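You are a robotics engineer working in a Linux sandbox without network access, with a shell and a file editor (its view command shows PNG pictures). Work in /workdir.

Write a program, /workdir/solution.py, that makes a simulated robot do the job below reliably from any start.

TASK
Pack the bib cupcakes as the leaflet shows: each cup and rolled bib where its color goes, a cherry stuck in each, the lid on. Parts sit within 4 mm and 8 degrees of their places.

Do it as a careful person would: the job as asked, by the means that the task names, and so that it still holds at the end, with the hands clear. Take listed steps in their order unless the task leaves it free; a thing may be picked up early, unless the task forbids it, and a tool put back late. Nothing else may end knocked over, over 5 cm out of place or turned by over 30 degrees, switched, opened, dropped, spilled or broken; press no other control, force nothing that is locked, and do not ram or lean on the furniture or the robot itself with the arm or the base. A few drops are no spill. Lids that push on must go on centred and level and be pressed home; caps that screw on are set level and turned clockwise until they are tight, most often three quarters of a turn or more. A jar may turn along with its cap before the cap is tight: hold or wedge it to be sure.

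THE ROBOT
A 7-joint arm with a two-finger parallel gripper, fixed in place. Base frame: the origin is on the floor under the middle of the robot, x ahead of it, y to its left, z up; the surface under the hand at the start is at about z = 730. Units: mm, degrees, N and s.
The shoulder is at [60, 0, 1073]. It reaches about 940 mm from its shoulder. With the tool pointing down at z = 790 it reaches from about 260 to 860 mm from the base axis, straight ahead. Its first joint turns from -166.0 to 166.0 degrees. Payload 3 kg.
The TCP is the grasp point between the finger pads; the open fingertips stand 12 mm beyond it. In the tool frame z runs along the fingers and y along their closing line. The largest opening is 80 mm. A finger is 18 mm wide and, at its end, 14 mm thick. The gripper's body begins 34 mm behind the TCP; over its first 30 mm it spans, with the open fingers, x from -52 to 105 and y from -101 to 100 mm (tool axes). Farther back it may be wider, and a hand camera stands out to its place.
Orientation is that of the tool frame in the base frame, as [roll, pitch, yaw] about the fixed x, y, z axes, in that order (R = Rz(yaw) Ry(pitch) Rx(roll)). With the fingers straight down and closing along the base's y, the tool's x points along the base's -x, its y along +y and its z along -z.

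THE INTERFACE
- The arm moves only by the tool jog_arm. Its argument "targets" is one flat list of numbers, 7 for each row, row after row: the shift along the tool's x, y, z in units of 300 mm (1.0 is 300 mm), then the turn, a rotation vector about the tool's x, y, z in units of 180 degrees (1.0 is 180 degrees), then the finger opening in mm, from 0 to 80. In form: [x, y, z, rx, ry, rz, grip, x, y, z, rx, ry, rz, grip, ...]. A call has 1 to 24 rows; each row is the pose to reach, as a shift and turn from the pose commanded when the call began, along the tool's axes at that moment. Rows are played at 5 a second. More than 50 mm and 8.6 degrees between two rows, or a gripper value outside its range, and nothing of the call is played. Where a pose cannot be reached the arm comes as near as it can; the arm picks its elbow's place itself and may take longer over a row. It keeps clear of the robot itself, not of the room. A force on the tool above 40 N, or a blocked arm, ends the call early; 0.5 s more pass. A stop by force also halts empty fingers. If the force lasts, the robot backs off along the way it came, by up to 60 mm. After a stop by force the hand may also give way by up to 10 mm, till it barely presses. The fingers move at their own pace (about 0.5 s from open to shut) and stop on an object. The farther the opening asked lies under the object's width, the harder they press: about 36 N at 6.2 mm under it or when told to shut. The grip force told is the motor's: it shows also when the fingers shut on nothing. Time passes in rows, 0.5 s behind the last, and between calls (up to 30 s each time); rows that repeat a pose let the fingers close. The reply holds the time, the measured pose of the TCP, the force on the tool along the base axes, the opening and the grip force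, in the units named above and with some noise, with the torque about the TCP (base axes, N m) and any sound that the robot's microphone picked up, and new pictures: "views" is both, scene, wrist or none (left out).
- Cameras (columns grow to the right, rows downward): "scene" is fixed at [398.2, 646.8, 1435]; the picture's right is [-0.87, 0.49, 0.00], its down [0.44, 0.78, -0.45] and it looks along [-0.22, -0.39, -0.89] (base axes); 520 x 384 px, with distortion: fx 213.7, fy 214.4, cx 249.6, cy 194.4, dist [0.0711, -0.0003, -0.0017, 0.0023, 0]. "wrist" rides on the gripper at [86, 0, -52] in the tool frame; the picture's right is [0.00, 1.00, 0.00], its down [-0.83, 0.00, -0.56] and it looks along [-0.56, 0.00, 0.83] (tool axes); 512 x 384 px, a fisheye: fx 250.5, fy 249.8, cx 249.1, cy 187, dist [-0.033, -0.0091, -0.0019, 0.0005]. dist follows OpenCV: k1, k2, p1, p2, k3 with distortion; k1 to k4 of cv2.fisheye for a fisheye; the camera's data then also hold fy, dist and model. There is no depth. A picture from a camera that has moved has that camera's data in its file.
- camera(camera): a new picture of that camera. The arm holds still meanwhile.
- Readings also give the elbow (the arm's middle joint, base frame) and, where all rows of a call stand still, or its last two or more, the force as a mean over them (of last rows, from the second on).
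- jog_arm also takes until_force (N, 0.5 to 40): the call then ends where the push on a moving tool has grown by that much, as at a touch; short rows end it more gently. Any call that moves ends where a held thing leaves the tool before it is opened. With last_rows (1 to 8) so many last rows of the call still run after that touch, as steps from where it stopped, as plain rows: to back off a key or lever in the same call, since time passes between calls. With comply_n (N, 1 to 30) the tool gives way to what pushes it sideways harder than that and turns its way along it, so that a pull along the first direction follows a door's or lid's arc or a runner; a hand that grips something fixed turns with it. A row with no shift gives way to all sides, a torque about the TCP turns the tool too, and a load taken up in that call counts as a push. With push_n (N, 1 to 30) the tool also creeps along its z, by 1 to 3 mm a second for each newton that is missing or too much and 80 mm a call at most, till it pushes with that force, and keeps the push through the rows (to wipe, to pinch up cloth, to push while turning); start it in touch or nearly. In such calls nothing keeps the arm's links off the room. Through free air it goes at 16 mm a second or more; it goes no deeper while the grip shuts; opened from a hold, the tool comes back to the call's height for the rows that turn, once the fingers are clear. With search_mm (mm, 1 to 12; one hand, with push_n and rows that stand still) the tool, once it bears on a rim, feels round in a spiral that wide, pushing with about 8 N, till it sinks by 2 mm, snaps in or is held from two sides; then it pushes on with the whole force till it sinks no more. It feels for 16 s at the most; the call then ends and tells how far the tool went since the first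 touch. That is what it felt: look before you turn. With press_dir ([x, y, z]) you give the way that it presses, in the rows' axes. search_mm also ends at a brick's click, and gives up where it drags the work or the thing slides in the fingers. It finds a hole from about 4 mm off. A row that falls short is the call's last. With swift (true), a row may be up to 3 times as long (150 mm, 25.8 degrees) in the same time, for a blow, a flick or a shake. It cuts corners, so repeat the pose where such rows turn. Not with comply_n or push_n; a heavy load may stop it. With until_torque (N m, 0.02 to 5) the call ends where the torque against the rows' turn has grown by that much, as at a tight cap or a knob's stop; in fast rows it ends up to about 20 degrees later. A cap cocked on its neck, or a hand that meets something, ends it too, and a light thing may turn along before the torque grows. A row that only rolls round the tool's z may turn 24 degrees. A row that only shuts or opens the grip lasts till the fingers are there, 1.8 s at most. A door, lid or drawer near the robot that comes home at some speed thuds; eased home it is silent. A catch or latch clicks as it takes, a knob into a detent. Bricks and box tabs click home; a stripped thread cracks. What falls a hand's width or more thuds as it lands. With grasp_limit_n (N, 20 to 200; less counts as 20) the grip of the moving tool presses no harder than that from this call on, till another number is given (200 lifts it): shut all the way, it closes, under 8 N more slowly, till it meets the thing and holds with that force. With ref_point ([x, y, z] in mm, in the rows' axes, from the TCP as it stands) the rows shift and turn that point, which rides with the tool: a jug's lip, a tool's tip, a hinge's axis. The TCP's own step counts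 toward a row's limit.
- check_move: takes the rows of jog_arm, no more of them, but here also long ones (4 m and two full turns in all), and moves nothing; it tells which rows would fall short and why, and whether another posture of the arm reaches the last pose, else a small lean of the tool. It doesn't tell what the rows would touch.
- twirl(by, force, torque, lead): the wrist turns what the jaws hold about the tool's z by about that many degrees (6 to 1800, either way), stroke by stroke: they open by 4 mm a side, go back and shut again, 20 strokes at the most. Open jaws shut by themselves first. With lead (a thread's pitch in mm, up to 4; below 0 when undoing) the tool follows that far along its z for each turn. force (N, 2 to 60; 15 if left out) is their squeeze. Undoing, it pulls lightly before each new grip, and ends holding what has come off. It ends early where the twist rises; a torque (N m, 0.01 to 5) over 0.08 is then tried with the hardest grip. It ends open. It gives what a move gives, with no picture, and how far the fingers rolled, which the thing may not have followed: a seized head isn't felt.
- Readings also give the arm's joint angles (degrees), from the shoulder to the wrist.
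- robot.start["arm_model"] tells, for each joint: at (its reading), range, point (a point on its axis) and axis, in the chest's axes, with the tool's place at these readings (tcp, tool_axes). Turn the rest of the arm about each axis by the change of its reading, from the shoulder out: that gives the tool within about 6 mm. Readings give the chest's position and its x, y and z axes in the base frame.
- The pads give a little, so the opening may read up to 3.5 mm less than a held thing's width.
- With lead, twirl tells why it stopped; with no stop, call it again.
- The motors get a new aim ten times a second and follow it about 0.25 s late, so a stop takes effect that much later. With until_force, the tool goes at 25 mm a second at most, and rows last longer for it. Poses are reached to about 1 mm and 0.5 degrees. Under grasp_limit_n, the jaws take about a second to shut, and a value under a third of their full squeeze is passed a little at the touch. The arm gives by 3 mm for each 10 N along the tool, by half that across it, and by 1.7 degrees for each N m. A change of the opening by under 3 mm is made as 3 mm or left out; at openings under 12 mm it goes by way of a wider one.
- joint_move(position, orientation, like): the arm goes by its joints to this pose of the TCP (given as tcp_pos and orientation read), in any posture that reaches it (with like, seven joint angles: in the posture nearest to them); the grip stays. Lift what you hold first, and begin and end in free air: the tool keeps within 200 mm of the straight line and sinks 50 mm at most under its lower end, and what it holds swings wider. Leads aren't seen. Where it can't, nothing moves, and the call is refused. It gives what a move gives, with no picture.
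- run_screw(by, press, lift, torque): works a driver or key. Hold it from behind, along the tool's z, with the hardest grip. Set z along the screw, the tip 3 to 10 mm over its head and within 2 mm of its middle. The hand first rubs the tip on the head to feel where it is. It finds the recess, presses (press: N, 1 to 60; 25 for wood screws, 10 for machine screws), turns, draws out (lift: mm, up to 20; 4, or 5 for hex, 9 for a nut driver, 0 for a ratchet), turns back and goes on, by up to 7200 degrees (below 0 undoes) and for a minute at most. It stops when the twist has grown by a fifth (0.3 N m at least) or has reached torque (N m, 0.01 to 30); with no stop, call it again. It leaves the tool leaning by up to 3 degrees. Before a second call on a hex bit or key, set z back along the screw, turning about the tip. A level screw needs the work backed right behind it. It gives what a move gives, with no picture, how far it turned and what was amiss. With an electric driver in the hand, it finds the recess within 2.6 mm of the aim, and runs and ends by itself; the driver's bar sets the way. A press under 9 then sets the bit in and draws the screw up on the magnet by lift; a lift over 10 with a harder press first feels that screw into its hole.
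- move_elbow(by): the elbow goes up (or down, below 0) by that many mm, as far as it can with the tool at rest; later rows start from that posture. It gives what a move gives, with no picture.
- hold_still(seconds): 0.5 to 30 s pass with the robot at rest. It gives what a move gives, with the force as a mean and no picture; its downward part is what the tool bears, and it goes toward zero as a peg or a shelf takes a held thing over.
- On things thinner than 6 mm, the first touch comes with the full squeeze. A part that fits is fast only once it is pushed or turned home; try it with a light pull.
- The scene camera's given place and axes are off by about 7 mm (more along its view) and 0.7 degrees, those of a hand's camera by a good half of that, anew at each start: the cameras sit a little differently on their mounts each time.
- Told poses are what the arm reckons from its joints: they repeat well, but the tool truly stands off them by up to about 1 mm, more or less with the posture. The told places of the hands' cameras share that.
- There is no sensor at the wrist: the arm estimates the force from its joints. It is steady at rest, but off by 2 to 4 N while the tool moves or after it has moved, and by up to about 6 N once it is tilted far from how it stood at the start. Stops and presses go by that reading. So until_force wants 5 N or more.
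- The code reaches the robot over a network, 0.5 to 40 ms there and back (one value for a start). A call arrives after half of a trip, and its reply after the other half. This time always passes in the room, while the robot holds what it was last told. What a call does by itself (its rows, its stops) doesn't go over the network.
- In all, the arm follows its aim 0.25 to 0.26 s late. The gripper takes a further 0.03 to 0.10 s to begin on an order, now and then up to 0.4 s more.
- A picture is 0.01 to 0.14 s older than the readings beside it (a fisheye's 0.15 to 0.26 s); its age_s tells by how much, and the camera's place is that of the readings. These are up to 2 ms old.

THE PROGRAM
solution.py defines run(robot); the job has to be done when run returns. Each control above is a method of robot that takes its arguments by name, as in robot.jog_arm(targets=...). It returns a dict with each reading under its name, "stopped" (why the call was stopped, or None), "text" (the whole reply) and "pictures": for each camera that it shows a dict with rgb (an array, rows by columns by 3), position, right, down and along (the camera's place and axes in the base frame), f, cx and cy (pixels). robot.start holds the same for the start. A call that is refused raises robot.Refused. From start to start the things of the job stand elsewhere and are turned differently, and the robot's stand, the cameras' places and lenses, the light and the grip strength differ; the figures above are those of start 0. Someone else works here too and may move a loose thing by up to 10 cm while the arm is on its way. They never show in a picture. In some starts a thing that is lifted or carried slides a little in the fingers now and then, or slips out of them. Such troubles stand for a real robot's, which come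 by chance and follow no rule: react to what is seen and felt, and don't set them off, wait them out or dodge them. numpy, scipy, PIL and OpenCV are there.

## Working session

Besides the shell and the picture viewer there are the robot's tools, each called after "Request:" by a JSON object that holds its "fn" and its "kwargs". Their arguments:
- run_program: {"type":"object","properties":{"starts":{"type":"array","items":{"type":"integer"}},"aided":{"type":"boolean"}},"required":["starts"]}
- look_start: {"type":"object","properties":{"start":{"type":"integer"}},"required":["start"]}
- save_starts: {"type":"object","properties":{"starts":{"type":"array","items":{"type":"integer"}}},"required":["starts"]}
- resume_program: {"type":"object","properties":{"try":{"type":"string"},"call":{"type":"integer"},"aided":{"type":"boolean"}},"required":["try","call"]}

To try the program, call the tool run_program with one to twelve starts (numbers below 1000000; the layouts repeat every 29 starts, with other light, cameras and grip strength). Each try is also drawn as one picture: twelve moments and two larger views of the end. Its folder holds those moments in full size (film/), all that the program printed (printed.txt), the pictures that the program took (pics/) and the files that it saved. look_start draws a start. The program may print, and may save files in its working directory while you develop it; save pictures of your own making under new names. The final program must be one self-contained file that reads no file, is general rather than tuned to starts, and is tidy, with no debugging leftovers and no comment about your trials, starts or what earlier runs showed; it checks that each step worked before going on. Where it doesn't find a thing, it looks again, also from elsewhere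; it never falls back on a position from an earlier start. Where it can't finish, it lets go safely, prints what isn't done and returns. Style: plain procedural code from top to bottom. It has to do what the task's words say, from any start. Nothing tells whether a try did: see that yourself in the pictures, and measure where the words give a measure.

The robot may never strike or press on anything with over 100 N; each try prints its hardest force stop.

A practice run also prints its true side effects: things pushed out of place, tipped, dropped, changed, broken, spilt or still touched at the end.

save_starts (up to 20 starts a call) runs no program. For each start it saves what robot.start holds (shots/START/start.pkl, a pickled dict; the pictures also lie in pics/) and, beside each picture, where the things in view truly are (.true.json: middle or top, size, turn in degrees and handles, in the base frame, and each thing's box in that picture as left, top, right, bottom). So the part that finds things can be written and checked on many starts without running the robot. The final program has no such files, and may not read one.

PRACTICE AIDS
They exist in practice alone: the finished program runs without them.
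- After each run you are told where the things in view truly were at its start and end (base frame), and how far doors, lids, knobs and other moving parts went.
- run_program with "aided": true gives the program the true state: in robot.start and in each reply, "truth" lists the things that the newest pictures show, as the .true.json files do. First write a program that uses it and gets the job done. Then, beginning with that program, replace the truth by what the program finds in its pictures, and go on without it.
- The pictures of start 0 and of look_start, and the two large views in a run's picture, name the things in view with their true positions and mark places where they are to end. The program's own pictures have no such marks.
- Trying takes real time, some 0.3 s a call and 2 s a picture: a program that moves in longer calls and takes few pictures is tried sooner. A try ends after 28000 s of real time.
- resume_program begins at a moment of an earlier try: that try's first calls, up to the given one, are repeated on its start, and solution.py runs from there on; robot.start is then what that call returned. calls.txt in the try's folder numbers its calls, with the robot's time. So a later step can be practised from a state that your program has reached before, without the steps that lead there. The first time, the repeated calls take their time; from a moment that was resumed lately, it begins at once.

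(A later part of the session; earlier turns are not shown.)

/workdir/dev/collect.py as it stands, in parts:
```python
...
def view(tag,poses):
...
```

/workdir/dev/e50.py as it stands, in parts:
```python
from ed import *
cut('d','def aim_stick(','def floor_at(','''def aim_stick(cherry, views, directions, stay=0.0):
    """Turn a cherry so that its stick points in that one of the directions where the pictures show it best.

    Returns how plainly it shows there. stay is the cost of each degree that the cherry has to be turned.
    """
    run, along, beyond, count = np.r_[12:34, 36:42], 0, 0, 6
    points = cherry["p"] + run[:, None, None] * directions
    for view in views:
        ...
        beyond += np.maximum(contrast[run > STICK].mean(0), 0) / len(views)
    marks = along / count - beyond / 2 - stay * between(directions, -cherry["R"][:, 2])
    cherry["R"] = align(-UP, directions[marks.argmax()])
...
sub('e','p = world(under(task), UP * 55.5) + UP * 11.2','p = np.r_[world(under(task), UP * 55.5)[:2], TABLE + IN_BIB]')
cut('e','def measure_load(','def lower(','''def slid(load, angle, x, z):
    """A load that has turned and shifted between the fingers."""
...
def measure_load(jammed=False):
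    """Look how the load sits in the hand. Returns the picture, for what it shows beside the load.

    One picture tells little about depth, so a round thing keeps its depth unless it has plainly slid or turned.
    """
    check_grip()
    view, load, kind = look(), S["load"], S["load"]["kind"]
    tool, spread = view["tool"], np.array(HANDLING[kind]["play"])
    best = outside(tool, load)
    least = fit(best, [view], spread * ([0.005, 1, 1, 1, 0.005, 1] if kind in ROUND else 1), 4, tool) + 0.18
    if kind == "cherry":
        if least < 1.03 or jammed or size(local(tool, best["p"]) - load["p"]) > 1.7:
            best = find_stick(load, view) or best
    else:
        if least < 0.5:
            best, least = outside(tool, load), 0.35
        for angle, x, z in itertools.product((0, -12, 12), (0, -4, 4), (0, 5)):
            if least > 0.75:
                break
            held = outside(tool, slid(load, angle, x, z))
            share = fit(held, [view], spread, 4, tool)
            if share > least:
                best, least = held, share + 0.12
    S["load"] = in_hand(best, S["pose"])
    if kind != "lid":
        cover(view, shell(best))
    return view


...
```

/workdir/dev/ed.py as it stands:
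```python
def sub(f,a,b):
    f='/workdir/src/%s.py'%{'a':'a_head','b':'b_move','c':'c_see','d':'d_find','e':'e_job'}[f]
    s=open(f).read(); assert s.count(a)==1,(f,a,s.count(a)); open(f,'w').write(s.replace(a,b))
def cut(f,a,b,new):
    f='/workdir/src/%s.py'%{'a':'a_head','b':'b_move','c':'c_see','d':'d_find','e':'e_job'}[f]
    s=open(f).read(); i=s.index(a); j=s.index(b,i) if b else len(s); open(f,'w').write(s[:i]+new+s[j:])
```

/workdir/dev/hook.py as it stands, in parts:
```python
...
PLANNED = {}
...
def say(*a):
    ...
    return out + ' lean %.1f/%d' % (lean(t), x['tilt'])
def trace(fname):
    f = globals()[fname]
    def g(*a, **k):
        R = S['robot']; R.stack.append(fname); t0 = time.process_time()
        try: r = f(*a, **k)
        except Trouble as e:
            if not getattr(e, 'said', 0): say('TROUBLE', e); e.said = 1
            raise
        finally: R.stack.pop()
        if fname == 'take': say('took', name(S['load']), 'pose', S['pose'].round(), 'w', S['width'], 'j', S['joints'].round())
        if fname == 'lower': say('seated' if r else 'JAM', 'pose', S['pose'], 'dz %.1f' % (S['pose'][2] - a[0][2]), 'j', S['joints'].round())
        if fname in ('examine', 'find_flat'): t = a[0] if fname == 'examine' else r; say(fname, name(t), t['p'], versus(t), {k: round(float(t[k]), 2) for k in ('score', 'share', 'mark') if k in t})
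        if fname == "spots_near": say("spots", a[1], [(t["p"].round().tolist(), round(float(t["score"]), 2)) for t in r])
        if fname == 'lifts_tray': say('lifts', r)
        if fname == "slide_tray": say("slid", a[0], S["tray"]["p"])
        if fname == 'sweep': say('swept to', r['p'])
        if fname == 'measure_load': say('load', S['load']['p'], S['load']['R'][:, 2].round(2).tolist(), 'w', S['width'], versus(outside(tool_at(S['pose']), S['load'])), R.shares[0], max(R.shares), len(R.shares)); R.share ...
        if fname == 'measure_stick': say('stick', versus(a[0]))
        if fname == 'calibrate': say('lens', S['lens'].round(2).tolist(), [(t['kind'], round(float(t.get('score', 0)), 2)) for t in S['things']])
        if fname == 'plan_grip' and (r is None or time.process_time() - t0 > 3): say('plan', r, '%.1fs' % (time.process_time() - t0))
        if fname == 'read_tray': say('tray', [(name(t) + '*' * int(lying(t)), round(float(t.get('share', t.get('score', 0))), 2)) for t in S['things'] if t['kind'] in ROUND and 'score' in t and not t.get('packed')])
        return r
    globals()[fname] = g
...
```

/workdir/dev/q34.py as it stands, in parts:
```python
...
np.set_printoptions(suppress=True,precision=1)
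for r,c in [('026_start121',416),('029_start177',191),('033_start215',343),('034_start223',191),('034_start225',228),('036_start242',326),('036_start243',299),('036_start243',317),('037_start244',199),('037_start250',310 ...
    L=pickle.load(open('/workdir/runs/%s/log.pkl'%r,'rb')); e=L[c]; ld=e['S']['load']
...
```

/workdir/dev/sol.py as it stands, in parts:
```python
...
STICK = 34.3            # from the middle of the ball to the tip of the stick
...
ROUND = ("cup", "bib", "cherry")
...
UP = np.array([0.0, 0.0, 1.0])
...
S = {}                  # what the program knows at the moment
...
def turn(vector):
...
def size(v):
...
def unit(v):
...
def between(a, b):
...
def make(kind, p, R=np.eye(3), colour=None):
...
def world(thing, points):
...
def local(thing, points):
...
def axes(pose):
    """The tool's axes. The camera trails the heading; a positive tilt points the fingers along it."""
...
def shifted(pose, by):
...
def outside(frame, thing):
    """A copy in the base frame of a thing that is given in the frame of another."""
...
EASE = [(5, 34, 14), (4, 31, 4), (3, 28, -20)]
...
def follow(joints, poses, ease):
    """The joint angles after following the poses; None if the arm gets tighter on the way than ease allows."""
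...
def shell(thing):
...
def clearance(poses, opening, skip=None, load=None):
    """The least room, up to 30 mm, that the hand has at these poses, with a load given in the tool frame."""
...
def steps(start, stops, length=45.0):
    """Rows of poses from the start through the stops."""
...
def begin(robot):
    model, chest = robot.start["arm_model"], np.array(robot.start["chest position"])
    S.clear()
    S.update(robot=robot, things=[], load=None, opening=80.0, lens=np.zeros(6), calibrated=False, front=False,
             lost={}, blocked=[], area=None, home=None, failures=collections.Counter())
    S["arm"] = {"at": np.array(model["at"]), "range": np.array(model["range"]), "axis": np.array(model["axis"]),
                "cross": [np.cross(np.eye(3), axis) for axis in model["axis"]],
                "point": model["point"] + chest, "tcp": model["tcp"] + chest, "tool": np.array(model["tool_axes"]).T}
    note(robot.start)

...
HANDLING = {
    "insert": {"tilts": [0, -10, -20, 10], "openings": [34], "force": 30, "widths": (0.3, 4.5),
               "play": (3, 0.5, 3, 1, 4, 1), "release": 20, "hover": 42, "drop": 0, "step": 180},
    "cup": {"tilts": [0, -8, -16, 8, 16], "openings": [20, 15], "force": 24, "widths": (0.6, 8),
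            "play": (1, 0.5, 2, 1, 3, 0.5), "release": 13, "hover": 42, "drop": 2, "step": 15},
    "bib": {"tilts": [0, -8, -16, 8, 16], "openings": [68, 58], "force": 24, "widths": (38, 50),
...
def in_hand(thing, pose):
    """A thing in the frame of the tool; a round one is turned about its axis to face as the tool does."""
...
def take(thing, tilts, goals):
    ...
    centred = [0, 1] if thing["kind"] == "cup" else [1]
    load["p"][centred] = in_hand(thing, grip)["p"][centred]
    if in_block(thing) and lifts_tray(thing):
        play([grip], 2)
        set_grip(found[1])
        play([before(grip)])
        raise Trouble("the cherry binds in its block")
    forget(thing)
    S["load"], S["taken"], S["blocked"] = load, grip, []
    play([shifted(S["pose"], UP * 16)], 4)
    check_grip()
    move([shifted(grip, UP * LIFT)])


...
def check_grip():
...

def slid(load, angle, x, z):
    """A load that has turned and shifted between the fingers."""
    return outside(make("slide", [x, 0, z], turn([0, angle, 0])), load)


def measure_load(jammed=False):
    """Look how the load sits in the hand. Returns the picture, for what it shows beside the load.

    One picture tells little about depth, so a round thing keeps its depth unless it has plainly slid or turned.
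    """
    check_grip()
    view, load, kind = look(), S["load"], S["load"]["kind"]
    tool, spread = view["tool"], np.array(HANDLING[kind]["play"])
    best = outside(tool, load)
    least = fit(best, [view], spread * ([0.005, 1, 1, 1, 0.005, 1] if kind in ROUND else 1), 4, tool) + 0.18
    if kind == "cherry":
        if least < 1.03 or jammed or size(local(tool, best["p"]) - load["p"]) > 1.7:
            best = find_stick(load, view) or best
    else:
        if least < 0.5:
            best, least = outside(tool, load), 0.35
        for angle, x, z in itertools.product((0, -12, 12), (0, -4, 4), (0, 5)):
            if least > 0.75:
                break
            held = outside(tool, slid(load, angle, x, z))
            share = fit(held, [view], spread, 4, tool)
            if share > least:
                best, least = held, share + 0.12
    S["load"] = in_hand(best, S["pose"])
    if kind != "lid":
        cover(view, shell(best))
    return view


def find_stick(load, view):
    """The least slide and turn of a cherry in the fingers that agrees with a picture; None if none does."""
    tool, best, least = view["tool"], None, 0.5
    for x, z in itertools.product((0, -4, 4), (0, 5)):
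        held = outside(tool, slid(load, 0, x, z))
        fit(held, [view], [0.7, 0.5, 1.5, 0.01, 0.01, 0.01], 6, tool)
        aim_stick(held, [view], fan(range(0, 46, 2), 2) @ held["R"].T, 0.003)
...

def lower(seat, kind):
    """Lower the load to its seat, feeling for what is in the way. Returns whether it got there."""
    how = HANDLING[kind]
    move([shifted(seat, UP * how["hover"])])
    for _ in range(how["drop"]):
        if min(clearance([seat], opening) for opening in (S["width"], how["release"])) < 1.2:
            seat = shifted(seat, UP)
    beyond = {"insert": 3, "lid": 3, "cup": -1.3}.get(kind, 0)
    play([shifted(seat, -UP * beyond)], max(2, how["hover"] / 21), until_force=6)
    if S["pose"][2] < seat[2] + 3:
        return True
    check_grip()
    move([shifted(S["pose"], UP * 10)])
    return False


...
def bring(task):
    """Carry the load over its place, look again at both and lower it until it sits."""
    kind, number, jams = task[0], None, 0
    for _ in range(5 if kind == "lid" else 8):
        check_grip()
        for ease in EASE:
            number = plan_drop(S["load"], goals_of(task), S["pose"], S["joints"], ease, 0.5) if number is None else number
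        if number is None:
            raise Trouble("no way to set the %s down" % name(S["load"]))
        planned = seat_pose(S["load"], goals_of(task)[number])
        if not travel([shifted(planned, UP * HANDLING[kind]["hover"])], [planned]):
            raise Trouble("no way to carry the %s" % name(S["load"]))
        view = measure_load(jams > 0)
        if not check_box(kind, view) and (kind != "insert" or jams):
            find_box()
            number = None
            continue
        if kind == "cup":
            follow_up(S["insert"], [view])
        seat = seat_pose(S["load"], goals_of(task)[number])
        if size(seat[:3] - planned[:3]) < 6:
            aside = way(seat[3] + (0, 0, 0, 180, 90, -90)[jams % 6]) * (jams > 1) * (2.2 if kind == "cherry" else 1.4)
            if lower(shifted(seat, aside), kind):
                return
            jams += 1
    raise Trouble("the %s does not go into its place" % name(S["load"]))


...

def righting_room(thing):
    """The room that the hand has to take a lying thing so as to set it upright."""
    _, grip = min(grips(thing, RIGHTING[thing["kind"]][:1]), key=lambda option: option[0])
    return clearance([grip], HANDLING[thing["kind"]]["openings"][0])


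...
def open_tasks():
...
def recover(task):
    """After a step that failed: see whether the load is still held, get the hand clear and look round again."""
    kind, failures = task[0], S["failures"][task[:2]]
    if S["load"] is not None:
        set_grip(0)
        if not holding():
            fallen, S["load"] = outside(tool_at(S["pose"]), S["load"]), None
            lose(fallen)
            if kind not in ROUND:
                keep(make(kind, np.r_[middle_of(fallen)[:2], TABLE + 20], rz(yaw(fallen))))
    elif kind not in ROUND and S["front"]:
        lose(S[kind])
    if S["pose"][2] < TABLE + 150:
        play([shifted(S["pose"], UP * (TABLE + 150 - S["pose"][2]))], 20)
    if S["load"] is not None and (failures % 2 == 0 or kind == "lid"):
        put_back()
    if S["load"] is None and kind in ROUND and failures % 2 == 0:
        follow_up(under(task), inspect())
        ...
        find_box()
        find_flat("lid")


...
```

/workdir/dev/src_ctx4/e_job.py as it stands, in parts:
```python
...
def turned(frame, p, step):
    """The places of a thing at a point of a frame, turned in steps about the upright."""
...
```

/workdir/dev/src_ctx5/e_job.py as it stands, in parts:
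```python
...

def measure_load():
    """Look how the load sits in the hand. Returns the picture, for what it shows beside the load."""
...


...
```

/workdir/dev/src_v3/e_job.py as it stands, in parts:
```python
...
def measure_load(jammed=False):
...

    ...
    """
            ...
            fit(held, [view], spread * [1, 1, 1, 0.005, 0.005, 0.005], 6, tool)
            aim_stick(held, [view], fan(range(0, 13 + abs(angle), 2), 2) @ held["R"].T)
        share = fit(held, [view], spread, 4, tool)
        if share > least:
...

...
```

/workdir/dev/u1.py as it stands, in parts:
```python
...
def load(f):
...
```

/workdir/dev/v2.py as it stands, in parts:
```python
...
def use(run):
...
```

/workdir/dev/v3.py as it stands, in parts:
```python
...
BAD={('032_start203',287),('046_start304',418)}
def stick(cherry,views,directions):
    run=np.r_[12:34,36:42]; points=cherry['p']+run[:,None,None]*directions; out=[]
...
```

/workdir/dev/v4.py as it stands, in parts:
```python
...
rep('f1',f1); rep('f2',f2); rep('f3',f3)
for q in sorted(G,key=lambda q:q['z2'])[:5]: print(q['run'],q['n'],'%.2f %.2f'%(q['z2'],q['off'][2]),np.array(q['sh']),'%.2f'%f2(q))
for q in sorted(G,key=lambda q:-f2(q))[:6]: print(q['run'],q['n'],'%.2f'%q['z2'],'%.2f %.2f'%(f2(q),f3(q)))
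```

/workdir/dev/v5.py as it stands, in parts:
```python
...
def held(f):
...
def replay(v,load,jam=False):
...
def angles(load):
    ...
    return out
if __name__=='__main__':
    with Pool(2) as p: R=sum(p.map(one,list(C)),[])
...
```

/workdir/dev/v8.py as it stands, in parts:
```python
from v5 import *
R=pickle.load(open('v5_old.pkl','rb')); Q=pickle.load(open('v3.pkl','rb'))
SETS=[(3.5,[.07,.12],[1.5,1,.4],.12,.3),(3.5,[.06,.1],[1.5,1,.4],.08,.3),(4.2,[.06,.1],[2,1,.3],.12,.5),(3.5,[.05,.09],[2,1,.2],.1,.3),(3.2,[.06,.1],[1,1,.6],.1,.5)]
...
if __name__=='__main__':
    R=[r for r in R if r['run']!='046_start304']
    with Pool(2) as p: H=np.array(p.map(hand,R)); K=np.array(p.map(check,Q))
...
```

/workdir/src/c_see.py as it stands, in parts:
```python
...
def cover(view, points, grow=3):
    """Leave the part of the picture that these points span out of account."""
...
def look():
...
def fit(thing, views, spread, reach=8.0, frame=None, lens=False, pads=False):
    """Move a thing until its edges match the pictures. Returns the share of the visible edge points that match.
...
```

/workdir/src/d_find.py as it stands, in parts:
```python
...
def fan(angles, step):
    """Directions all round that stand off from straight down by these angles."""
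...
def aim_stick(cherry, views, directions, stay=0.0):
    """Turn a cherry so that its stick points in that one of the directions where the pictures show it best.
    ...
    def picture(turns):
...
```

```bash
cd /workdir/dev; cp src_v3/*.py ../src/; python3 - <<'E'
s=open('e50.py').read(); s=s[:s.index("cut('e','def measure_load(")]
s=s.replace("directions, stay=0.0):","directions):").replace(''' best.

    Returns how plainly it shows there. stay is the cost of each degree that the cherry has to be turned.
''',''' best.

    Returns how plainly it shows there.
''').replace(''' - stay * between(directions, -cherry["R"][:, 2])''','')
open('e52.py','w').write(s)
E
python3 e52.py; cat > e53.py <<'E'
from ed import *
sub('e','''    for angle, x, z in itertools.product((0, -12, 12), (0, -4, 4), (0, 5)):
''','''    for angle, x, z in itertools.product((0, -12, 12, -24) if kind == "cherry" else (0, -12, 12), (0, -4, 4), (0, 5)):
''')
sub('e','''            aim_stick(held, [view], fan(range(0, 13 + abs(angle), 2), 2) @ held["R"].T)
''','''            sight = unit(held["p"] - view["p"])     # only a turn about the line of sight shows plainly
            aim_stick(held, [view], np.array([turn(sight * a) @ -held["R"][:, 2] for a in range(-20, 21, 2)]))
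''')
E
python3 e53.py; cat > v9.py <<'E'
from v5 import *
R=[r for r in pickle.load(open('v5_old.pkl','rb')) if r['run']!='046_start304']
def hand(r):
    c=use(r['run']); v=held(c['P'][r['seq'][1]][0]); l=r['res'][2][0]; o=[]
    for a,d in (0,0),(0,[1.5,0,2]),(20,0):
        q,sh=replay(v,dict(l,R=turn([0,a,0])@l['R'],p=l['p']+d),True)
        o.append(np.r_[angles(q)-angles(l),size((world(q,-UP*STICK)-world(l,-UP*STICK))@l['R'][:,:2]),len(sh)])
    return o
if __name__=='__main__':
    R=R[::2]
    with Pool(2) as p: H=np.array(p.map(hand,R))
    up=np.array([angles(r['res'][2][0])[0]<20 for r in R])
    for i,nm in enumerate(('unmoved','shifted','turned 20')):
        for g,w in (('upright',up),('righting',~up)): print(nm,g,w.sum(),'pitch>5:',(abs(H[w,i,0])>5).sum(),'tip>2:',(H[w,i,2]>2).sum(),'tip>4:',(H[w,i,2]>4).sum())
    r=[r for r in pickle.load(open('v5_old.pkl','rb')) if r['run']=='046_start304'][-1]; c=use(r['run']); l=r['res'][1][0]
    for k in 1,2: l,sh=replay(held(c['P'][r['seq'][k]][0]),l,k>1); print(l['p'],angles(l),np.round(sh,2).tolist())
E
time python3 v9.py
```

```text
unmoved upright 90 pitch>5: 0 tip>2: 8 tip>4: 0
unmoved righting 126 pitch>5: 1 tip>2: 18 tip>4: 3
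shifted upright 90 pitch>5: 1 tip>2: 5 tip>4: 1
shifted righting 126 pitch>5: 3 tip>2: 21 tip>4: 5
turned 20 upright 90 pitch>5: 14 tip>2: 17 tip>4: 10
turned 20 righting 126 pitch>5: 126 tip>2: 126 tip>4: 124
[-4.22 -0.13  3.34] [41.77 -3.98] [0.94, 0.78, 0.96]
[-4.36  0.08  2.67] [41.86 -3.57] [0.74, 0.72, 0.74]
real	2m6.141s
user	3m47.101s
sys	0m4.707s
```

```bash
cd /workdir/dev; cat > e54.py <<'E'
from ed import *
cut('e','def measure_load(','def lower(','''def slid(load, angle, x, z):
    """A load that has turned and shifted between the fingers."""
    return outside(make("slide", [x, 0, z], turn([0, angle, 0])), load)


def refind_cherry(view):
    """The least slide and turn of the cherry in the fingers that agrees with a picture."""
    tool, load = view["tool"], S["load"]
    best, least = outside(tool, load), 0.35
    for x, z, angle in itertools.product((0, -4, 4), (0, 5), (0, -12, -24, 12)):
        held = outside(tool, slid(load, angle, x, z))
        fit(held, [view], [XS, 0.5, 1.5, 0.01, 0.01, 0.01], 6, tool)
        sight = unit(held["p"] - view["p"])         # only a turn about the line of sight shows plainly
        aim_stick(held, [view], np.array([turn(sight * aside) @ -held["R"][:, 2] for aside in range(-20, 21, 2)]))
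        share = fit(held, [view], [XS, 0.5, 1.5, 3, PS, 3], 4, tool)
        if share > least:
            best, least = held, share + MG
        if least > 1 or (angle == 12 and least > 0.85):
            break
    return best
XS,PS,MG=.7,3,.12

def measure_load(jammed=False):
    """Look how the load sits in the hand. Returns the picture, for what it shows beside the load.

    One picture tells little about depth, so a round thing keeps its depth unless it has plainly slid or turned.
    """
    check_grip()
    view, load, kind = look(), S["load"], S["load"]["kind"]
    tool, spread = view["tool"], np.array(HANDLING[kind]["play"])
    best = outside(tool, load)
    least = fit(best, [view], spread * ([0.005, 1, 1, 1, 0.005, 1] if kind in ROUND else 1), 4, tool) + 0.18
    if kind == "cherry":
        if least < 0.85 or jammed or size(local(tool, best["p"]) - load["p"]) > 1.7:
            best = refind_cherry(view)
    else:
        if least < 0.5:
            best, least = outside(tool, load), 0.35
        for angle, x, z in itertools.product((0, -12, 12), (0, -4, 4), (0, 5)):
            if least > 0.75:
                break
            held = outside(tool, slid(load, angle, x, z))
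            share = fit(held, [view], spread, 4, tool)
            if share > least:
                best, least = held, share + 0.12
    S["load"] = in_hand(best, S["pose"])
    if kind != "lid":
        cover(view, shell(best))
    return view


''')
E
python3 e54.py; cat > v9.py <<'E'
from v5 import *
ALL=pickle.load(open('v5_old.pkl','rb')); R=[r for r in ALL if r['run']!='046_start304']
SETS=[(.7,3,.12),(.15,1.5,.14),(.05,.7,.14)]
def hand(r):
    c=use(r['run']); v=held(c['P'][r['seq'][1]][0]); l=r['res'][2][0]; out=[]
    for sol.XS,sol.PS,sol.MG in SETS:
        o=[]
        for a,d in (0,0),(0,[1.5,0,2]),(20,0):
            q,sh=replay(v,dict(l,R=turn([0,a,0])@l['R'],p=l['p']+d),True)
            o.append(np.r_[angles(q)-angles(l),size((world(q,-UP*STICK)-world(l,-UP*STICK))@l['R'][:,:2]),len(sh)])
        out.append(o)
    return out
if __name__=='__main__':
    R=R[::2]
    with Pool(2) as p: H=np.array(p.map(hand,R))
    up=np.array([angles(r['res'][2][0])[0]<20 for r in R])
    for k,(sol.XS,sol.PS,sol.MG) in enumerate(SETS):
        print(SETS[k],'(pitch>5, tip>2, tip>4)',[(nm,[(int((abs(H[w,k,i,0])>5).sum()),int((H[w,k,i,2]>2).sum()),int((H[w,k,i,2]>4).sum())) for w in (up,~up)]) for i,nm in enumerate(('unmoved','shifted','turned'))])
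        for r in [r for r in ALL if r['run']=='046_start304'][-1:]+[r for r in ALL if r['run']=='037_start250'][:1]:
            c=use(r['run']); l=r['res'][1][0]; print('   ',l['p'],angles(l),end=' ')
            for j in 1,2: l,sh=replay(held(c['P'][r['seq'][j]][0]),l,j>1); print('->',l['p'],angles(l),'%.2f %.2f'%(sh[0],max(sh)),end=' ')
            print()
E
time python3 v9.py
```

```text
(0.7, 3, 0.12) (pitch>5, tip>2, tip>4) [('unmoved', [(0, 6, 0), (1, 18, 2)]), ('shifted', [(1, 5, 1), (3, 21, 5)]), ('turned', [(3, 8, 1), (126, 126, 124)])]
    [-4.04 -0.15  5.21] [39.58 -0.03] -> [-4.23 -0.16  3.36] [41.76 -3.9 ] 0.94 0.94 -> [-5.45  0.03  3.22] [17.91 -4.13] 0.76 0.96 
    [0.52 0.19 2.08] [15.08 -0.02] -> [0.16 0.12 2.55] [7.3  0.92] 0.49 0.76 -> [ 0.6  -0.17  2.33] [13.17  0.81] 0.70 0.94 
(0.15, 1.5, 0.14) (pitch>5, tip>2, tip>4) [('unmoved', [(1, 6, 1), (0, 7, 0)]), ('shifted', [(0, 3, 0), (0, 8, 1)]), ('turned', [(3, 12, 3), (125, 125, 123)])]
    [-4.04 -0.15  5.21] [39.58 -0.03] -> [-4.05 -0.11  3.26] [40.5 -4.1] 0.94 0.94 -> [-5.01  0.03  3.02] [16.48 -4.11] 0.76 0.98 
    [0.52 0.19 2.08] [15.08 -0.02] -> [0.29 0.12 2.4 ] [10.3   0.79] 0.49 0.73 -> [ 0.43 -0.13  2.46] [13.05  0.75] 0.72 0.94 
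(0.05, 0.7, 0.14) (pitch>5, tip>2, tip>4) [('unmoved', [(1, 1, 1), (1, 1, 1)]), ('shifted', [(1, 4, 1), (1, 6, 1)]), ('turned', [(22, 65, 11), (123, 126, 121)])]
    [-4.04 -0.15  5.21] [39.58 -0.03] -> [-4.06 -0.13  3.29] [39.9  -4.07] 0.94 0.94 -> [-5.01  0.01  3.07] [16.32 -4.07] 0.76 0.98 
    [0.52 0.19 2.08] [15.08 -0.02] -> [-0.37  0.12  2.95] [-9.02  1.48] 0.49 0.75 -> [-0.37 -0.15  2.9 ] [-9.02  1.75] 0.72 0.73 
real	5m33.662s
user	10m19.434s
sys	0m12.849s
```

```bash
cd /workdir/dev; cat > e55.py <<'E'
from ed import *
sub('e','XS,PS,MG=.7,3,.12\n','\n')
sub('e','[XS, 0.5, 1.5, 0.01, 0.01, 0.01]','[0.15, 0.5, 1.5, 0.01, 0.01, 0.01]')
sub('e','[XS, 0.5, 1.5, 3, PS, 3]','[0.15, 0.5, 1.5, 3, 1.5, 3]')
sub('e','share + MG','share + 0.14')
sub('e','def measure_load(jammed=False):','def measure_load():')
sub('e','least < 0.85 or jammed or','least < 0.85 or S["jams"] or')
sub('e','S["load"], S["taken"], S["blocked"] = load, grip, []','S.update(load=load, taken=grip, blocked=[], jams=0)')
sub('e','''    kind, number, jams = task[0], None, 0
    for _ in range(5 if kind == "lid" else 8):
''','''    kind, number = task[0], None
    for _ in range(5 if kind in ("cherry", "lid") else 8):
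''')
sub('e','view = measure_load(jams > 0)','view, jams = measure_load(), S["jams"]')
sub('e','''        if size(seat[:3] - planned[:3]) < 6:
''','''        if between(*(axes(pose)[:, 2] for pose in (seat, planned))) > 6:
            number = None
        elif size(seat[:3] - planned[:3]) < 6:
''')
sub('e','            jams += 1\n','            S["jams"] += 1\n')
sub('e','(failures % 2 == 0 or kind == "lid"):','(failures % 2 == 0 or kind == "lid" or S["jams"] > 3):')
sub('b','lost={}, blocked=[], area=None','lost={}, blocked=[], jams=0, area=None')
E
python3 e55.py; python3 - <<'E'
s=open('hook.py').read()
s=s.replace("def trace(fname):",'''MISS = 0.6
_lower = lower
def lower(seat, kind):
    key = ('miss', len(open_tasks()))
    if kind == 'cherry' and key not in PLANNED:
        rng = PLANNED[key] = np.random.default_rng(int(abs(S['box']['p'][0] * 1000)) + len(open_tasks()))
        if rng.random() < MISS:
            for _ in range(12):
                wrong = seat + [0, 0, 0, 0, -rng.uniform(10, 28), rng.uniform(-18, 18)]
                wrong[:3] += (axes(seat) - axes(wrong)) @ S['load']['p']
                if clearance([wrong], 28) > 3 and follow(S['joints'], steps(S['pose'], [shifted(wrong, UP * 38), wrong]), EASE[1]) is not None:
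                    say('MISS', wrong - seat); seat = wrong; break
    return _lower(seat, kind)
def trace(fname):''')
open('hook.py','w').write(s)
E
./mk.sh; cat tr.sh ev.sh; diff <(cat src_v3/*.py) <(cat ../src/*.py) | grep -c '^[<>]'
```

```text
2060 solution.py
#!/bin/bash
# tr.sh RUN FROM TO : compact trace between call numbers
awk -v a=${2:-0} -v b=${3:-9999} '{n=substr($1,2)+0; if(n>=a&&n<=b)print}' /workdir/runs/$1*/trace.txt | sed 's/stopped in row [0-9]*: the force on the tool changed by as much as was aske\?d\?/force/; s/  */ /g' | cut -c1-${4:-170}
#!/bin/bash
# ev.sh RUN FROM TO: the notable events of a trace
./tr.sh $1 ${2:-0} ${3:-9999} ${4:-140} | grep -v 'fit box\|find_flat\|: elbow\|calibrate\|confirm: fit\|bring: fit\|STOP force\|survey'
100
```

Request:
{"fn": "run_program", "kwargs": {"starts": [315,304,1015,1016,1017,1018]}}

```text
start 315: the program ran to its end; ended at 902 s after 436 calls; force stops 0; side effects: none; picture: runs/047_start315/film.png
truly, at the start (base frame, mm): cupcake box middle [484.0, 499.0, 748.0], turned -157.0 degrees; card insert middle [214.0, 606.0, 759.0], turned -48.0 degrees; clear lid middle [357.0, 735.0, 783.0], turned -48.0 degrees; baking cup middle [535.0, 238.0, 754.0], turned -46.0 degrees; rolled bib middle [745.0, 302.0, 763.0], turned 62.0 degrees; baking cup middle [646.0, 93.0, 754.0], turned 161.0 degrees; rolled bib middle [602.0, 304.0, 763.0], turned 24.0 degrees; felt cherry pick middle [767.0, 388.0, 757.0], turned -46.0 degrees; baking cup middle [660.0, 244.0, 754.0], turned -46.0 degrees; rolled bib middle [605.0, 195.0, 763.0], turned 69.0 degrees; felt cherry pick middle [807.0, 346.0, 757.0], turned -46.0 degrees; baking cup middle [666.0, 348.0, 754.0], turned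 -31.0 degrees; rolled bib middle [706.0, 150.0, 763.0], turned -24.0 degrees; felt cherry pick middle [711.0, 398.0, 741.0], turned 58.0 degrees; lid tray middle [287.0, 672.0, 736.0], turned -48.0 degrees
truly, at the end (base frame, mm): cupcake box middle [485.0, 499.0, 748.0], turned -158.0 degrees; card insert middle [485.0, 500.0, 758.0], turned 22.0 degrees; clear lid middle [486.0, 500.0, 800.0], turned -68.0 degrees; baking cup middle [432.0, 521.0, 753.0], turned -99.0 degrees; rolled bib middle [538.0, 477.0, 765.0], turned 50.0 degrees; felt cherry pick middle [538.0, 476.0, 791.0], turned -173.0 degrees; baking cup middle [507.0, 552.0, 753.0], turned 166.0 degrees; rolled bib middle [462.0, 446.0, 765.0], turned 31.0 degrees; baking cup middle [463.0, 446.0, 753.0], turned -82.0 degrees; rolled bib middle [507.0, 552.0, 765.0], turned 59.0 degrees; felt cherry pick middle [432.0, 523.0, 791.0], turned -38.0 degrees; baking cup middle [539.0, 477.0, 753.0], turned -39.0 degrees; rolled bib middle [432.0, 522.0, 765.0], turned -19.0 degrees; felt cherry pick middle [461.0, 447.0, 791.0], turned -158.0 degrees; lid tray middle [287.0, 672.0, 736.0], turned -48.0 degrees; bib tray middle [689.0, 273.0, 739.0], turned -46.0 degrees
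Trouble: the cherry is not in its place.
Trouble: the cherry is not in its place.
The box is packed.

start 304: the program ran to its end; ended at 920 s after 457 calls; force stops 0; side effects: none; picture: runs/047_start304/film.png
truly, at the start (base frame, mm): cupcake box middle [364.0, 362.0, 748.0], turned -19.0 degrees; card insert middle [121.0, 555.0, 759.0], turned -50.0 degrees; clear lid middle [268.0, 679.0, 783.0], turned -50.0 degrees; baking cup middle [465.0, 165.0, 754.0], turned -44.0 degrees; rolled bib middle [628.0, 231.0, 763.0], turned -137.0 degrees; felt cherry pick middle [653.0, 360.0, 757.0], turned -45.0 degrees; baking cup middle [584.0, 49.0, 754.0], turned -44.0 degrees; rolled bib middle [531.0, 232.0, 763.0], turned 26.0 degrees; felt cherry pick middle [725.0, 247.0, 741.0], turned -77.0 degrees; baking cup middle [590.0, 174.0, 754.0], turned -44.0 degrees; rolled bib middle [525.0, 107.0, 763.0], turned 96.0 degrees; felt cherry pick middle [721.0, 164.0, 741.0], turned 101.0 degrees; baking cup middle [579.0, 300.0, 754.0], turned -58.0 degrees; rolled bib middle [645.0, 102.0, 763.0], turned 175.0 degrees; felt cherry pick middle [667.0, 295.0, 741.0], turned -171.0 degrees; bib tray middle [619.0, 203.0, 739.0], turned -44.0 degrees
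truly, at the end (base frame, mm): cupcake box middle [365.0, 362.0, 748.0], turned -18.0 degrees; card insert middle [365.0, 362.0, 758.0], turned -18.0 degrees; clear lid middle [366.0, 363.0, 800.0], turned -18.0 degrees; baking cup middle [337.0, 413.0, 753.0], turned 163.0 degrees; rolled bib middle [336.0, 414.0, 765.0], turned -141.0 degrees; felt cherry pick middle [313.0, 337.0, 791.0], turned -48.0 degrees; baking cup middle [416.0, 389.0, 753.0], turned 159.0 degrees; rolled bib middle [415.0, 388.0, 765.0], turned 21.0 degrees; felt cherry pick middle [392.0, 312.0, 791.0], turned 178.0 degrees; baking cup middle [314.0, 337.0, 753.0], turned 11.0 degrees; rolled bib middle [313.0, 338.0, 765.0], turned 93.0 degrees; felt cherry pick middle [337.0, 414.0, 791.0], turned -80.0 degrees; baking cup middle [392.0, 311.0, 753.0], turned -32.0 degrees; rolled bib middle [393.0, 311.0, 765.0], turned 174.0 degrees; felt cherry pick middle [416.0, 387.0, 791.0], turned -166.0 degrees; bib cupcake leaflet middle [603.0, 646.0, 863.0], turned -46.0 degrees
Trouble: the cherry is not in its place.
Trouble: the cherry is not in its place.
The box is packed.

start 1015: the program ran to its end; ended at 760 s after 380 calls; force stops 0; side effects: none; picture: runs/047_start1015/film.png
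truly, at the start (base frame, mm): cupcake box middle [387.0, 505.0, 748.0], turned 91.0 degrees; card insert middle [129.0, 689.0, 759.0], turned -44.0 degrees; clear lid middle [262.0, 828.0, 783.0], turned -44.0 degrees; baking cup middle [472.0, 306.0, 754.0], turned -45.0 degrees; rolled bib middle [663.0, 380.0, 763.0], turned -45.0 degrees; felt cherry pick middle [661.0, 499.0, 757.0], turned -45.0 degrees; baking cup middle [596.0, 185.0, 754.0], turned 56.0 degrees; rolled bib middle [564.0, 380.0, 763.0], turned 27.0 degrees; felt cherry pick middle [750.0, 338.0, 741.0], turned -16.0 degrees; baking cup middle [597.0, 314.0, 754.0], turned -45.0 degrees; rolled bib middle [530.0, 247.0, 763.0], turned 95.0 degrees; felt cherry pick middle [743.0, 418.0, 757.0], turned -45.0 degrees; baking cup middle [605.0, 439.0, 754.0], turned -45.0 degrees; rolled bib middle [681.0, 251.0, 763.0], turned -177.0 degrees; felt cherry pick middle [710.0, 325.0, 741.0], turned -103.0 degrees
truly, at the end (base frame, mm): cupcake box middle [386.0, 503.0, 748.0], turned 91.0 degrees; card insert middle [387.0, 503.0, 758.0], turned -89.0 degrees; clear lid middle [387.0, 503.0, 800.0], turned 1.0 degrees; baking cup middle [425.0, 545.0, 753.0], turned -105.0 degrees; rolled bib middle [348.0, 461.0, 765.0], turned -48.0 degrees; felt cherry pick middle [426.0, 464.0, 791.0], turned -41.0 degrees; baking cup middle [428.0, 463.0, 753.0], turned 178.0 degrees; rolled bib middle [344.0, 542.0, 765.0], turned 31.0 degrees; felt cherry pick middle [343.0, 542.0, 791.0], turned -49.0 degrees; baking cup middle [345.0, 543.0, 753.0], turned -45.0 degrees; rolled bib middle [427.0, 464.0, 765.0], turned 99.0 degrees; felt cherry pick middle [426.0, 544.0, 791.0], turned -43.0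 degrees; baking cup middle [347.0, 461.0, 753.0], turned -42.0 degrees; rolled bib middle [425.0, 545.0, 765.0], turned -176.0 degrees; felt cherry pick middle [348.0, 460.0, 791.0], turned -98.0 degrees; bib tray middle [626.0, 343.0, 739.0], turned -45.0 degrees
Trouble: the cherry is not in its place.
Trouble: the cherry is not in its place.
The box is packed.

start 1016: the program ran to its end; ended at 1289 s after 619 calls; force stops 0; side effects: none; picture: runs/047_start1016/film.png
truly, at the start (base frame, mm): cupcake box middle [446.0, 438.0, 748.0], turned 128.0 degrees; card insert middle [110.0, 611.0, 757.0], turned 58.0 degrees; clear lid middle [334.0, 689.0, 783.0], turned -47.0 degrees; baking cup middle [496.0, 207.0, 754.0], turned -47.0 degrees; rolled bib middle [689.0, 276.0, 763.0], turned -47.0 degrees; felt cherry pick middle [690.0, 395.0, 757.0], turned -47.0 degrees; baking cup middle [610.0, 87.0, 754.0], turned -47.0 degrees; rolled bib middle [557.0, 282.0, 763.0], turned 9.0 degrees; felt cherry pick middle [772.0, 271.0, 741.0], turned -176.0 degrees; baking cup middle [619.0, 228.0, 754.0], turned 7.0 degrees; rolled bib middle [550.0, 132.0, 763.0], turned 57.0 degrees; felt cherry pick middle [813.0, 238.0, 744.0], turned -114.0 degrees; baking cup middle [632.0, 336.0, 754.0], turned -47.0 degrees; rolled bib middle [683.0, 168.0, 763.0], turned -102.0 degrees; felt cherry pick middle [755.0, 187.0, 744.0], turned -121.0 degrees; bib tray middle [651.0, 240.0, 739.0], turned -47.0 degrees
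truly, at the end (base frame, mm): cupcake box middle [446.0, 438.0, 748.0], turned 128.0 degrees; card insert middle [446.0, 437.0, 758.0], turned -52.0 degrees; clear lid middle [446.0, 437.0, 800.0], turned -52.0 degrees; baking cup middle [452.0, 494.0, 753.0], turned 36.0 degrees; rolled bib middle [439.0, 380.0, 765.0], turned -52.0 degrees; felt cherry pick middle [502.0, 431.0, 791.0], turned -54.0 degrees; baking cup middle [503.0, 431.0, 753.0], turned -82.0 degrees; rolled bib middle [389.0, 443.0, 765.0], turned 2.0 degrees; felt cherry pick middle [438.0, 381.0, 791.0], turned -162.0 degrees; baking cup middle [390.0, 443.0, 753.0], turned -27.0 degrees; rolled bib middle [502.0, 431.0, 765.0], turned 51.0 degrees; felt cherry pick middle [389.0, 444.0, 791.0], turned -100.0 degrees; baking cup middle [440.0, 381.0, 753.0], turned -40.0 degrees; rolled bib middle [452.0, 495.0, 765.0], turned -109.0 degrees; felt cherry pick middle [452.0, 496.0, 791.0], turned -68.0 degrees; lid tray middle [265.0, 625.0, 736.0], turned -47.0 degrees
Trouble: the brown cup is not where it was.
Trouble: the cherry cannot be freed.
Trouble: the cherry cannot be freed.
Trouble: the cherry cannot be freed.
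Trouble: the cherry cannot be freed.
Trouble: the cherry is not in its place.
Trouble: the cherry is not in its place.
Trouble: no way to take the cherry.
Trouble: the cherry is not where it was.
The box is packed.

start 1017: the program ran to its end; ended at 1137 s after 544 calls; force stops 0; side effects: none; picture: runs/047_start1017/film.png
truly, at the start (base frame, mm): cupcake box middle [377.0, 544.0, 748.0], turned 170.0 degrees; card insert middle [123.0, 687.0, 759.0], turned -53.0 degrees; clear lid middle [277.0, 802.0, 783.0], turned -53.0 degrees; baking cup middle [467.0, 318.0, 754.0], turned 91.0 degrees; rolled bib middle [658.0, 366.0, 763.0], turned 65.0 degrees; felt cherry pick middle [620.0, 496.0, 741.0], turned 134.0 degrees; baking cup middle [606.0, 177.0, 754.0], turned -24.0 degrees; rolled bib middle [538.0, 373.0, 763.0], turned 25.0 degrees; felt cherry pick middle [686.0, 434.0, 741.0], turned -143.0 degrees; baking cup middle [597.0, 314.0, 754.0], turned -45.0 degrees; rolled bib middle [563.0, 242.0, 763.0], turned -146.0 degrees; felt cherry pick middle [699.0, 302.0, 741.0], turned 176.0 degrees; baking cup middle [605.0, 439.0, 754.0], turned -45.0 degrees; rolled bib middle [655.0, 255.0, 763.0], turned 165.0 degrees; felt cherry pick middle [734.0, 375.0, 741.0], turned -133.0 degrees; bib tray middle [626.0, 343.0, 739.0], turned -45.0 degrees
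truly, at the end (base frame, mm): cupcake box middle [377.0, 544.0, 748.0], turned 170.0 degrees; card insert middle [377.0, 545.0, 758.0], turned -10.0 degrees; clear lid middle [376.0, 545.0, 800.0], turned -10.0 degrees; baking cup middle [344.0, 591.0, 753.0], turned -157.0 degrees; rolled bib middle [409.0, 497.0, 765.0], turned 56.0 degrees; felt cherry pick middle [330.0, 511.0, 791.0], turned 170.0 degrees; baking cup middle [424.0, 577.0, 753.0], turned -37.0 degrees; rolled bib middle [330.0, 510.0, 765.0], turned 28.0 degrees; felt cherry pick middle [409.0, 498.0, 791.0], turned 162.0 degrees; baking cup middle [330.0, 512.0, 753.0], turned -13.0 degrees; rolled bib middle [423.0, 577.0, 765.0], turned -153.0 degrees; felt cherry pick middle [423.0, 578.0, 791.0], turned -149.0 degrees; baking cup middle [409.0, 497.0, 753.0], turned -28.0 degrees; rolled bib middle [343.0, 592.0, 765.0], turned 171.0 degrees; felt cherry pick middle [344.0, 592.0, 791.0], turned -69.0 degrees; lid tray middle [202.0, 746.0, 736.0], turned -53.0 degrees
Trouble: the arm stopped: stopped in row 4: the held thing left the tool; the commanded pose is now the measured one.
Trouble: the cherry is not in its place.
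Trouble: the cherry is not in its place.
Trouble: no way to take the cherry.
Trouble: no way to take the cherry.
The box is packed.

start 1018: the program ran to its end; ended at 734 s after 372 calls; force stops 0; side effects: none; picture: runs/047_start1018/film.png
truly, at the start (base frame, mm): cupcake box middle [332.0, 527.0, 748.0], turned 40.0 degrees; card insert middle [88.0, 643.0, 759.0], turned -50.0 degrees; clear lid middle [237.0, 766.0, 783.0], turned -50.0 degrees; baking cup middle [401.0, 306.0, 754.0], turned -45.0 degrees; rolled bib middle [596.0, 361.0, 763.0], turned 45.0 degrees; felt cherry pick middle [590.0, 500.0, 757.0], turned -45.0 degrees; baking cup middle [571.0, 233.0, 754.0], turned -120.0 degrees; rolled bib middle [467.0, 373.0, 763.0], turned 25.0 degrees; felt cherry pick middle [631.0, 458.0, 757.0], turned -45.0 degrees; baking cup middle [526.0, 314.0, 754.0], turned -45.0 degrees; rolled bib middle [460.0, 247.0, 763.0], turned 95.0 degrees; felt cherry pick middle [672.0, 418.0, 757.0], turned -45.0 degrees; baking cup middle [522.0, 445.0, 754.0], turned -14.0 degrees; rolled bib middle [638.0, 279.0, 763.0], turned -62.0 degrees; felt cherry pick middle [662.0, 341.0, 741.0], turned 123.0 degrees; bib tray middle [555.0, 343.0, 739.0], turned -45.0 degrees
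truly, at the end (base frame, mm): cupcake box middle [333.0, 527.0, 748.0], turned 40.0 degrees; card insert middle [333.0, 528.0, 758.0], turned -140.0 degrees; clear lid middle [333.0, 527.0, 800.0], turned -49.0 degrees; baking cup middle [275.0, 531.0, 753.0], turned -95.0 degrees; rolled bib middle [275.0, 531.0, 765.0], turned 39.0 degrees; felt cherry pick middle [275.0, 530.0, 791.0], turned -49.0 degrees; baking cup middle [329.0, 470.0, 753.0], turned -51.0 degrees; rolled bib middle [338.0, 586.0, 765.0], turned 34.0 degrees; felt cherry pick middle [390.0, 523.0, 791.0], turned -48.0 degrees; baking cup middle [339.0, 586.0, 753.0], turned -37.0 degrees; rolled bib middle [328.0, 469.0, 765.0], turned 89.0 degrees; felt cherry pick middle [327.0, 469.0, 791.0], turned -48.0 degrees; baking cup middle [389.0, 523.0, 753.0], turned -17.0 degrees; rolled bib middle [389.0, 524.0, 765.0], turned -67.0 degrees; felt cherry pick middle [339.0, 587.0, 791.0], turned -49.0 degrees; lid tray middle [164.0, 706.0, 736.0], turned -50.0 degrees
Trouble: the cherry is not in its place.
The box is packed.
```

```bash
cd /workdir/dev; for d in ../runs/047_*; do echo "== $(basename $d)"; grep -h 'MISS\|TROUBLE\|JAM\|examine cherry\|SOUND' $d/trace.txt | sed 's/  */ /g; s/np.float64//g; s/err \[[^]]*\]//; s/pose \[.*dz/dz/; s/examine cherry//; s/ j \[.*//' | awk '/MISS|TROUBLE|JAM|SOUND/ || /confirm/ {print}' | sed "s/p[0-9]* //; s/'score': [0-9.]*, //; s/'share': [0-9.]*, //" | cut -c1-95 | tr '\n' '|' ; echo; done
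```

```text
== 047_start1015
c212 confirm:  [425.9 462.9 803.9] at [425.9 462.9 803.9] lean 0 {'mark': 0.18}|c238 confirm:  [425.7 543.1 803.9] at [425.7 543.1 803.9] lean 0 {'mark': 0.27}|c259 bring/lower: MISS [ -1.4 -0.7 3.1 0. -25.8 -16. ]|c268 confirm:  [348.1 460.2 800.8] at [348.1 460.2 800.8] lean 52 {'mark': 0.73}|c268 confirm: TROUBLE the cherry is not in its place|c300 bring: JAM dz 33.1|c313 confirm:  [347.7 460.1 803.9] at [347.7 460.1 803.9] lean 0 {'mark': 0.26}|c345 confirm:  [343.4 542.7 804.3] at [343.4 542.7 804.3] lean 56 {'mark': 0.53}|c345 confirm: TROUBLE the cherry is not in its place|
== 047_start1016
c49 take/check_near: TROUBLE the brown cup is not where it was|c220 confirm:  [500.8 430.9 804.5] at [500.8 430.9 804.5] lean 0 {'mark': 0.09}|c251 confirm:  [451.6 496. 802.2] at [451.6 496. 802.2] lean 0 {'mark': 0.13}|c319 sweep: TROUBLE the cherry cannot be freed|c330 sweep: TROUBLE the cherry cannot be freed|c344 sweep: TROUBLE the cherry cannot be freed|c363 sweep: TROUBLE the cherry cannot be freed|c406 bring/lower: MISS [ -0.4 1.3 3.3 0. -26.9 -2.4]|c415 confirm:  [440. 381.5 798.6] at [440. 381.5 798.6] lean 64 {'mark': 0.69}|c415 confirm: TROUBLE the cherry is not in its place|c454 confirm:  [436.9 379.3 804.4] at [436.9 379.3 804.4] lean 0 {'mark': 0.11}|c496 bring/lower: MISS [ 0.3 1.2 2.8 0. -22.2 5.1]|c505 confirm:  [389.4 444.5 798.3] at [389.4 444.5 798.3] lean 64 {'mark': 0.57}|c505 confirm: TROUBLE the cherry is not in its place|c520 take: TROUBLE no way to take the cherry|c533 measure_stick: TROUBLE the cherry is not where it was|c594 confirm:  [388.8 445.3 801.6] at [388.8 445.3 801.6] lean 0 {'mark': 0.13}|
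== 047_start1017
c201 take: TROUBLE the arm stopped: stopped in row 4: the held thing left the tool; the command|c232 confirm:  [422.1 578.4 802. ] at [422.1 578.4 802. ] lean 0 {'mark': 0.15}|c273 bring/lower: MISS [ -1. 0.5 2.6 0. -18.9 0.3]|c282 confirm:  [342.2 591.8 799.7] at [342.2 591.8 799.7] lean 64 {'mark': 0.8}|c282 confirm: TROUBLE the cherry is not in its place|c338 confirm:  [344.5 591.6 803. ] at [344.5 591.6 803. ] lean 0 {'mark': 0.17}|c372 bring/lower: MISS [ -1.9 0.3 3.2 0. -23.6 -9.6]|c381 confirm:  [409. 497.9 800.5] at [409. 497.9 800.5] lean 56 {'mark': 0.82}|c381 confirm: TROUBLE the cherry is not in its place|c396 take: TROUBLE no way to take the cherry|c413 take: TROUBLE no way to take the cherry|c474 confirm:  [409.4 499.5 801.8] at [409.4 499.5 801.8] lean 0 {'mark': 0.13}|c519 confirm:  [330.1 512.3 802. ] at [330.1 512.3 802. ] lean 0 {'mark': 0.16}|
== 047_start1018
c207 confirm:  [326.5 470.1 802.8] at [326.5 470.1 802.8] lean 0 {'mark': 0.08}|c234 confirm:  [390.8 523.7 802.6] at [390.8 523.7 802.6] lean 0 {'mark': 0.05}|c260 confirm:  [274.9 530.6 803.6] at [274.9 530.6 803.6] lean 0 {'mark': 0.2}|c301 bring/lower: MISS [ 0.4 1.5 2.4 0. -17.2 8. ]|c310 confirm:  [338. 586.7 800.3] at [338. 586.7 800.3] lean 60 {'mark': 0.71}|c310 confirm: TROUBLE the cherry is not in its place|c347 confirm:  [340.1 588.8 803.8] at [340.1 588.8 803.8] lean 0 {'mark': 0.17}|
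== 047_start304
c212 confirm:  [312.4 335.2 804.5] at [312.4 335.2 804.5] lean 0 {'mark': 0.1}|c265 confirm:  [390.9 310.9 804. ] at [390.9 310.9 804. ] lean 0 {'mark': 0.24}|c306 bring/lower: MISS [ -1.2 0.4 3.1 0. -24.8 3.4]|c315 confirm:  [339.5 412.4 803. ] at [339.5 412.4 803. ] lean 52 {'mark': 0.56}|c315 confirm: TROUBLE the cherry is not in its place|c349 confirm:  [338.6 412.2 805.2] at [338.6 412.2 805.2] lean 0 {'mark': 0.3}|c391 bring/lower: MISS [ -0. 0.9 3. 0. -23.6 -1.5]|c400 confirm:  [415.1 386.6 800.4] at [415.1 386.6 800.4] lean 60 {'mark': 0.61}|c400 confirm: TROUBLE the cherry is not in its place|c432 confirm:  [416.5 385.8 805. ] at [416.5 385.8 805. ] lean 0 {'mark': 0.14}|
== 047_start315
c215 confirm:  [506.4 549.5 803.1] at [506.4 549.5 803.1] lean 0 {'mark': 0.16}|c242 confirm:  [431.7 523.2 804. ] at [431.7 523.2 804. ] lean 0 {'mark': 0.22}|c264 bring/lower: MISS [ 1.9 -0.5 3.8 0. -27.8 10.4]|c273 confirm:  [537.2 477.7 799.1] at [537.2 477.7 799.1] lean 60 {'mark': 0.59}|c273 confirm: TROUBLE the cherry is not in its place|c327 confirm:  [537.2 475.4 802.5] at [537.2 475.4 802.5] lean 0 {'mark': 0.1}|c368 bring/lower: MISS [ -0.3 1.1 2.6 0. -19.1 1.2]|c377 confirm:  [461.9 445.7 799.9] at [461.9 445.7 799.9] lean 60 {'mark': 0.61}|c377 confirm: TROUBLE the cherry is not in its place|c411 confirm:  [459.8 446.4 804. ] at [459.8 446.4 804. ] lean 0 {'mark': 0.18}|
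```

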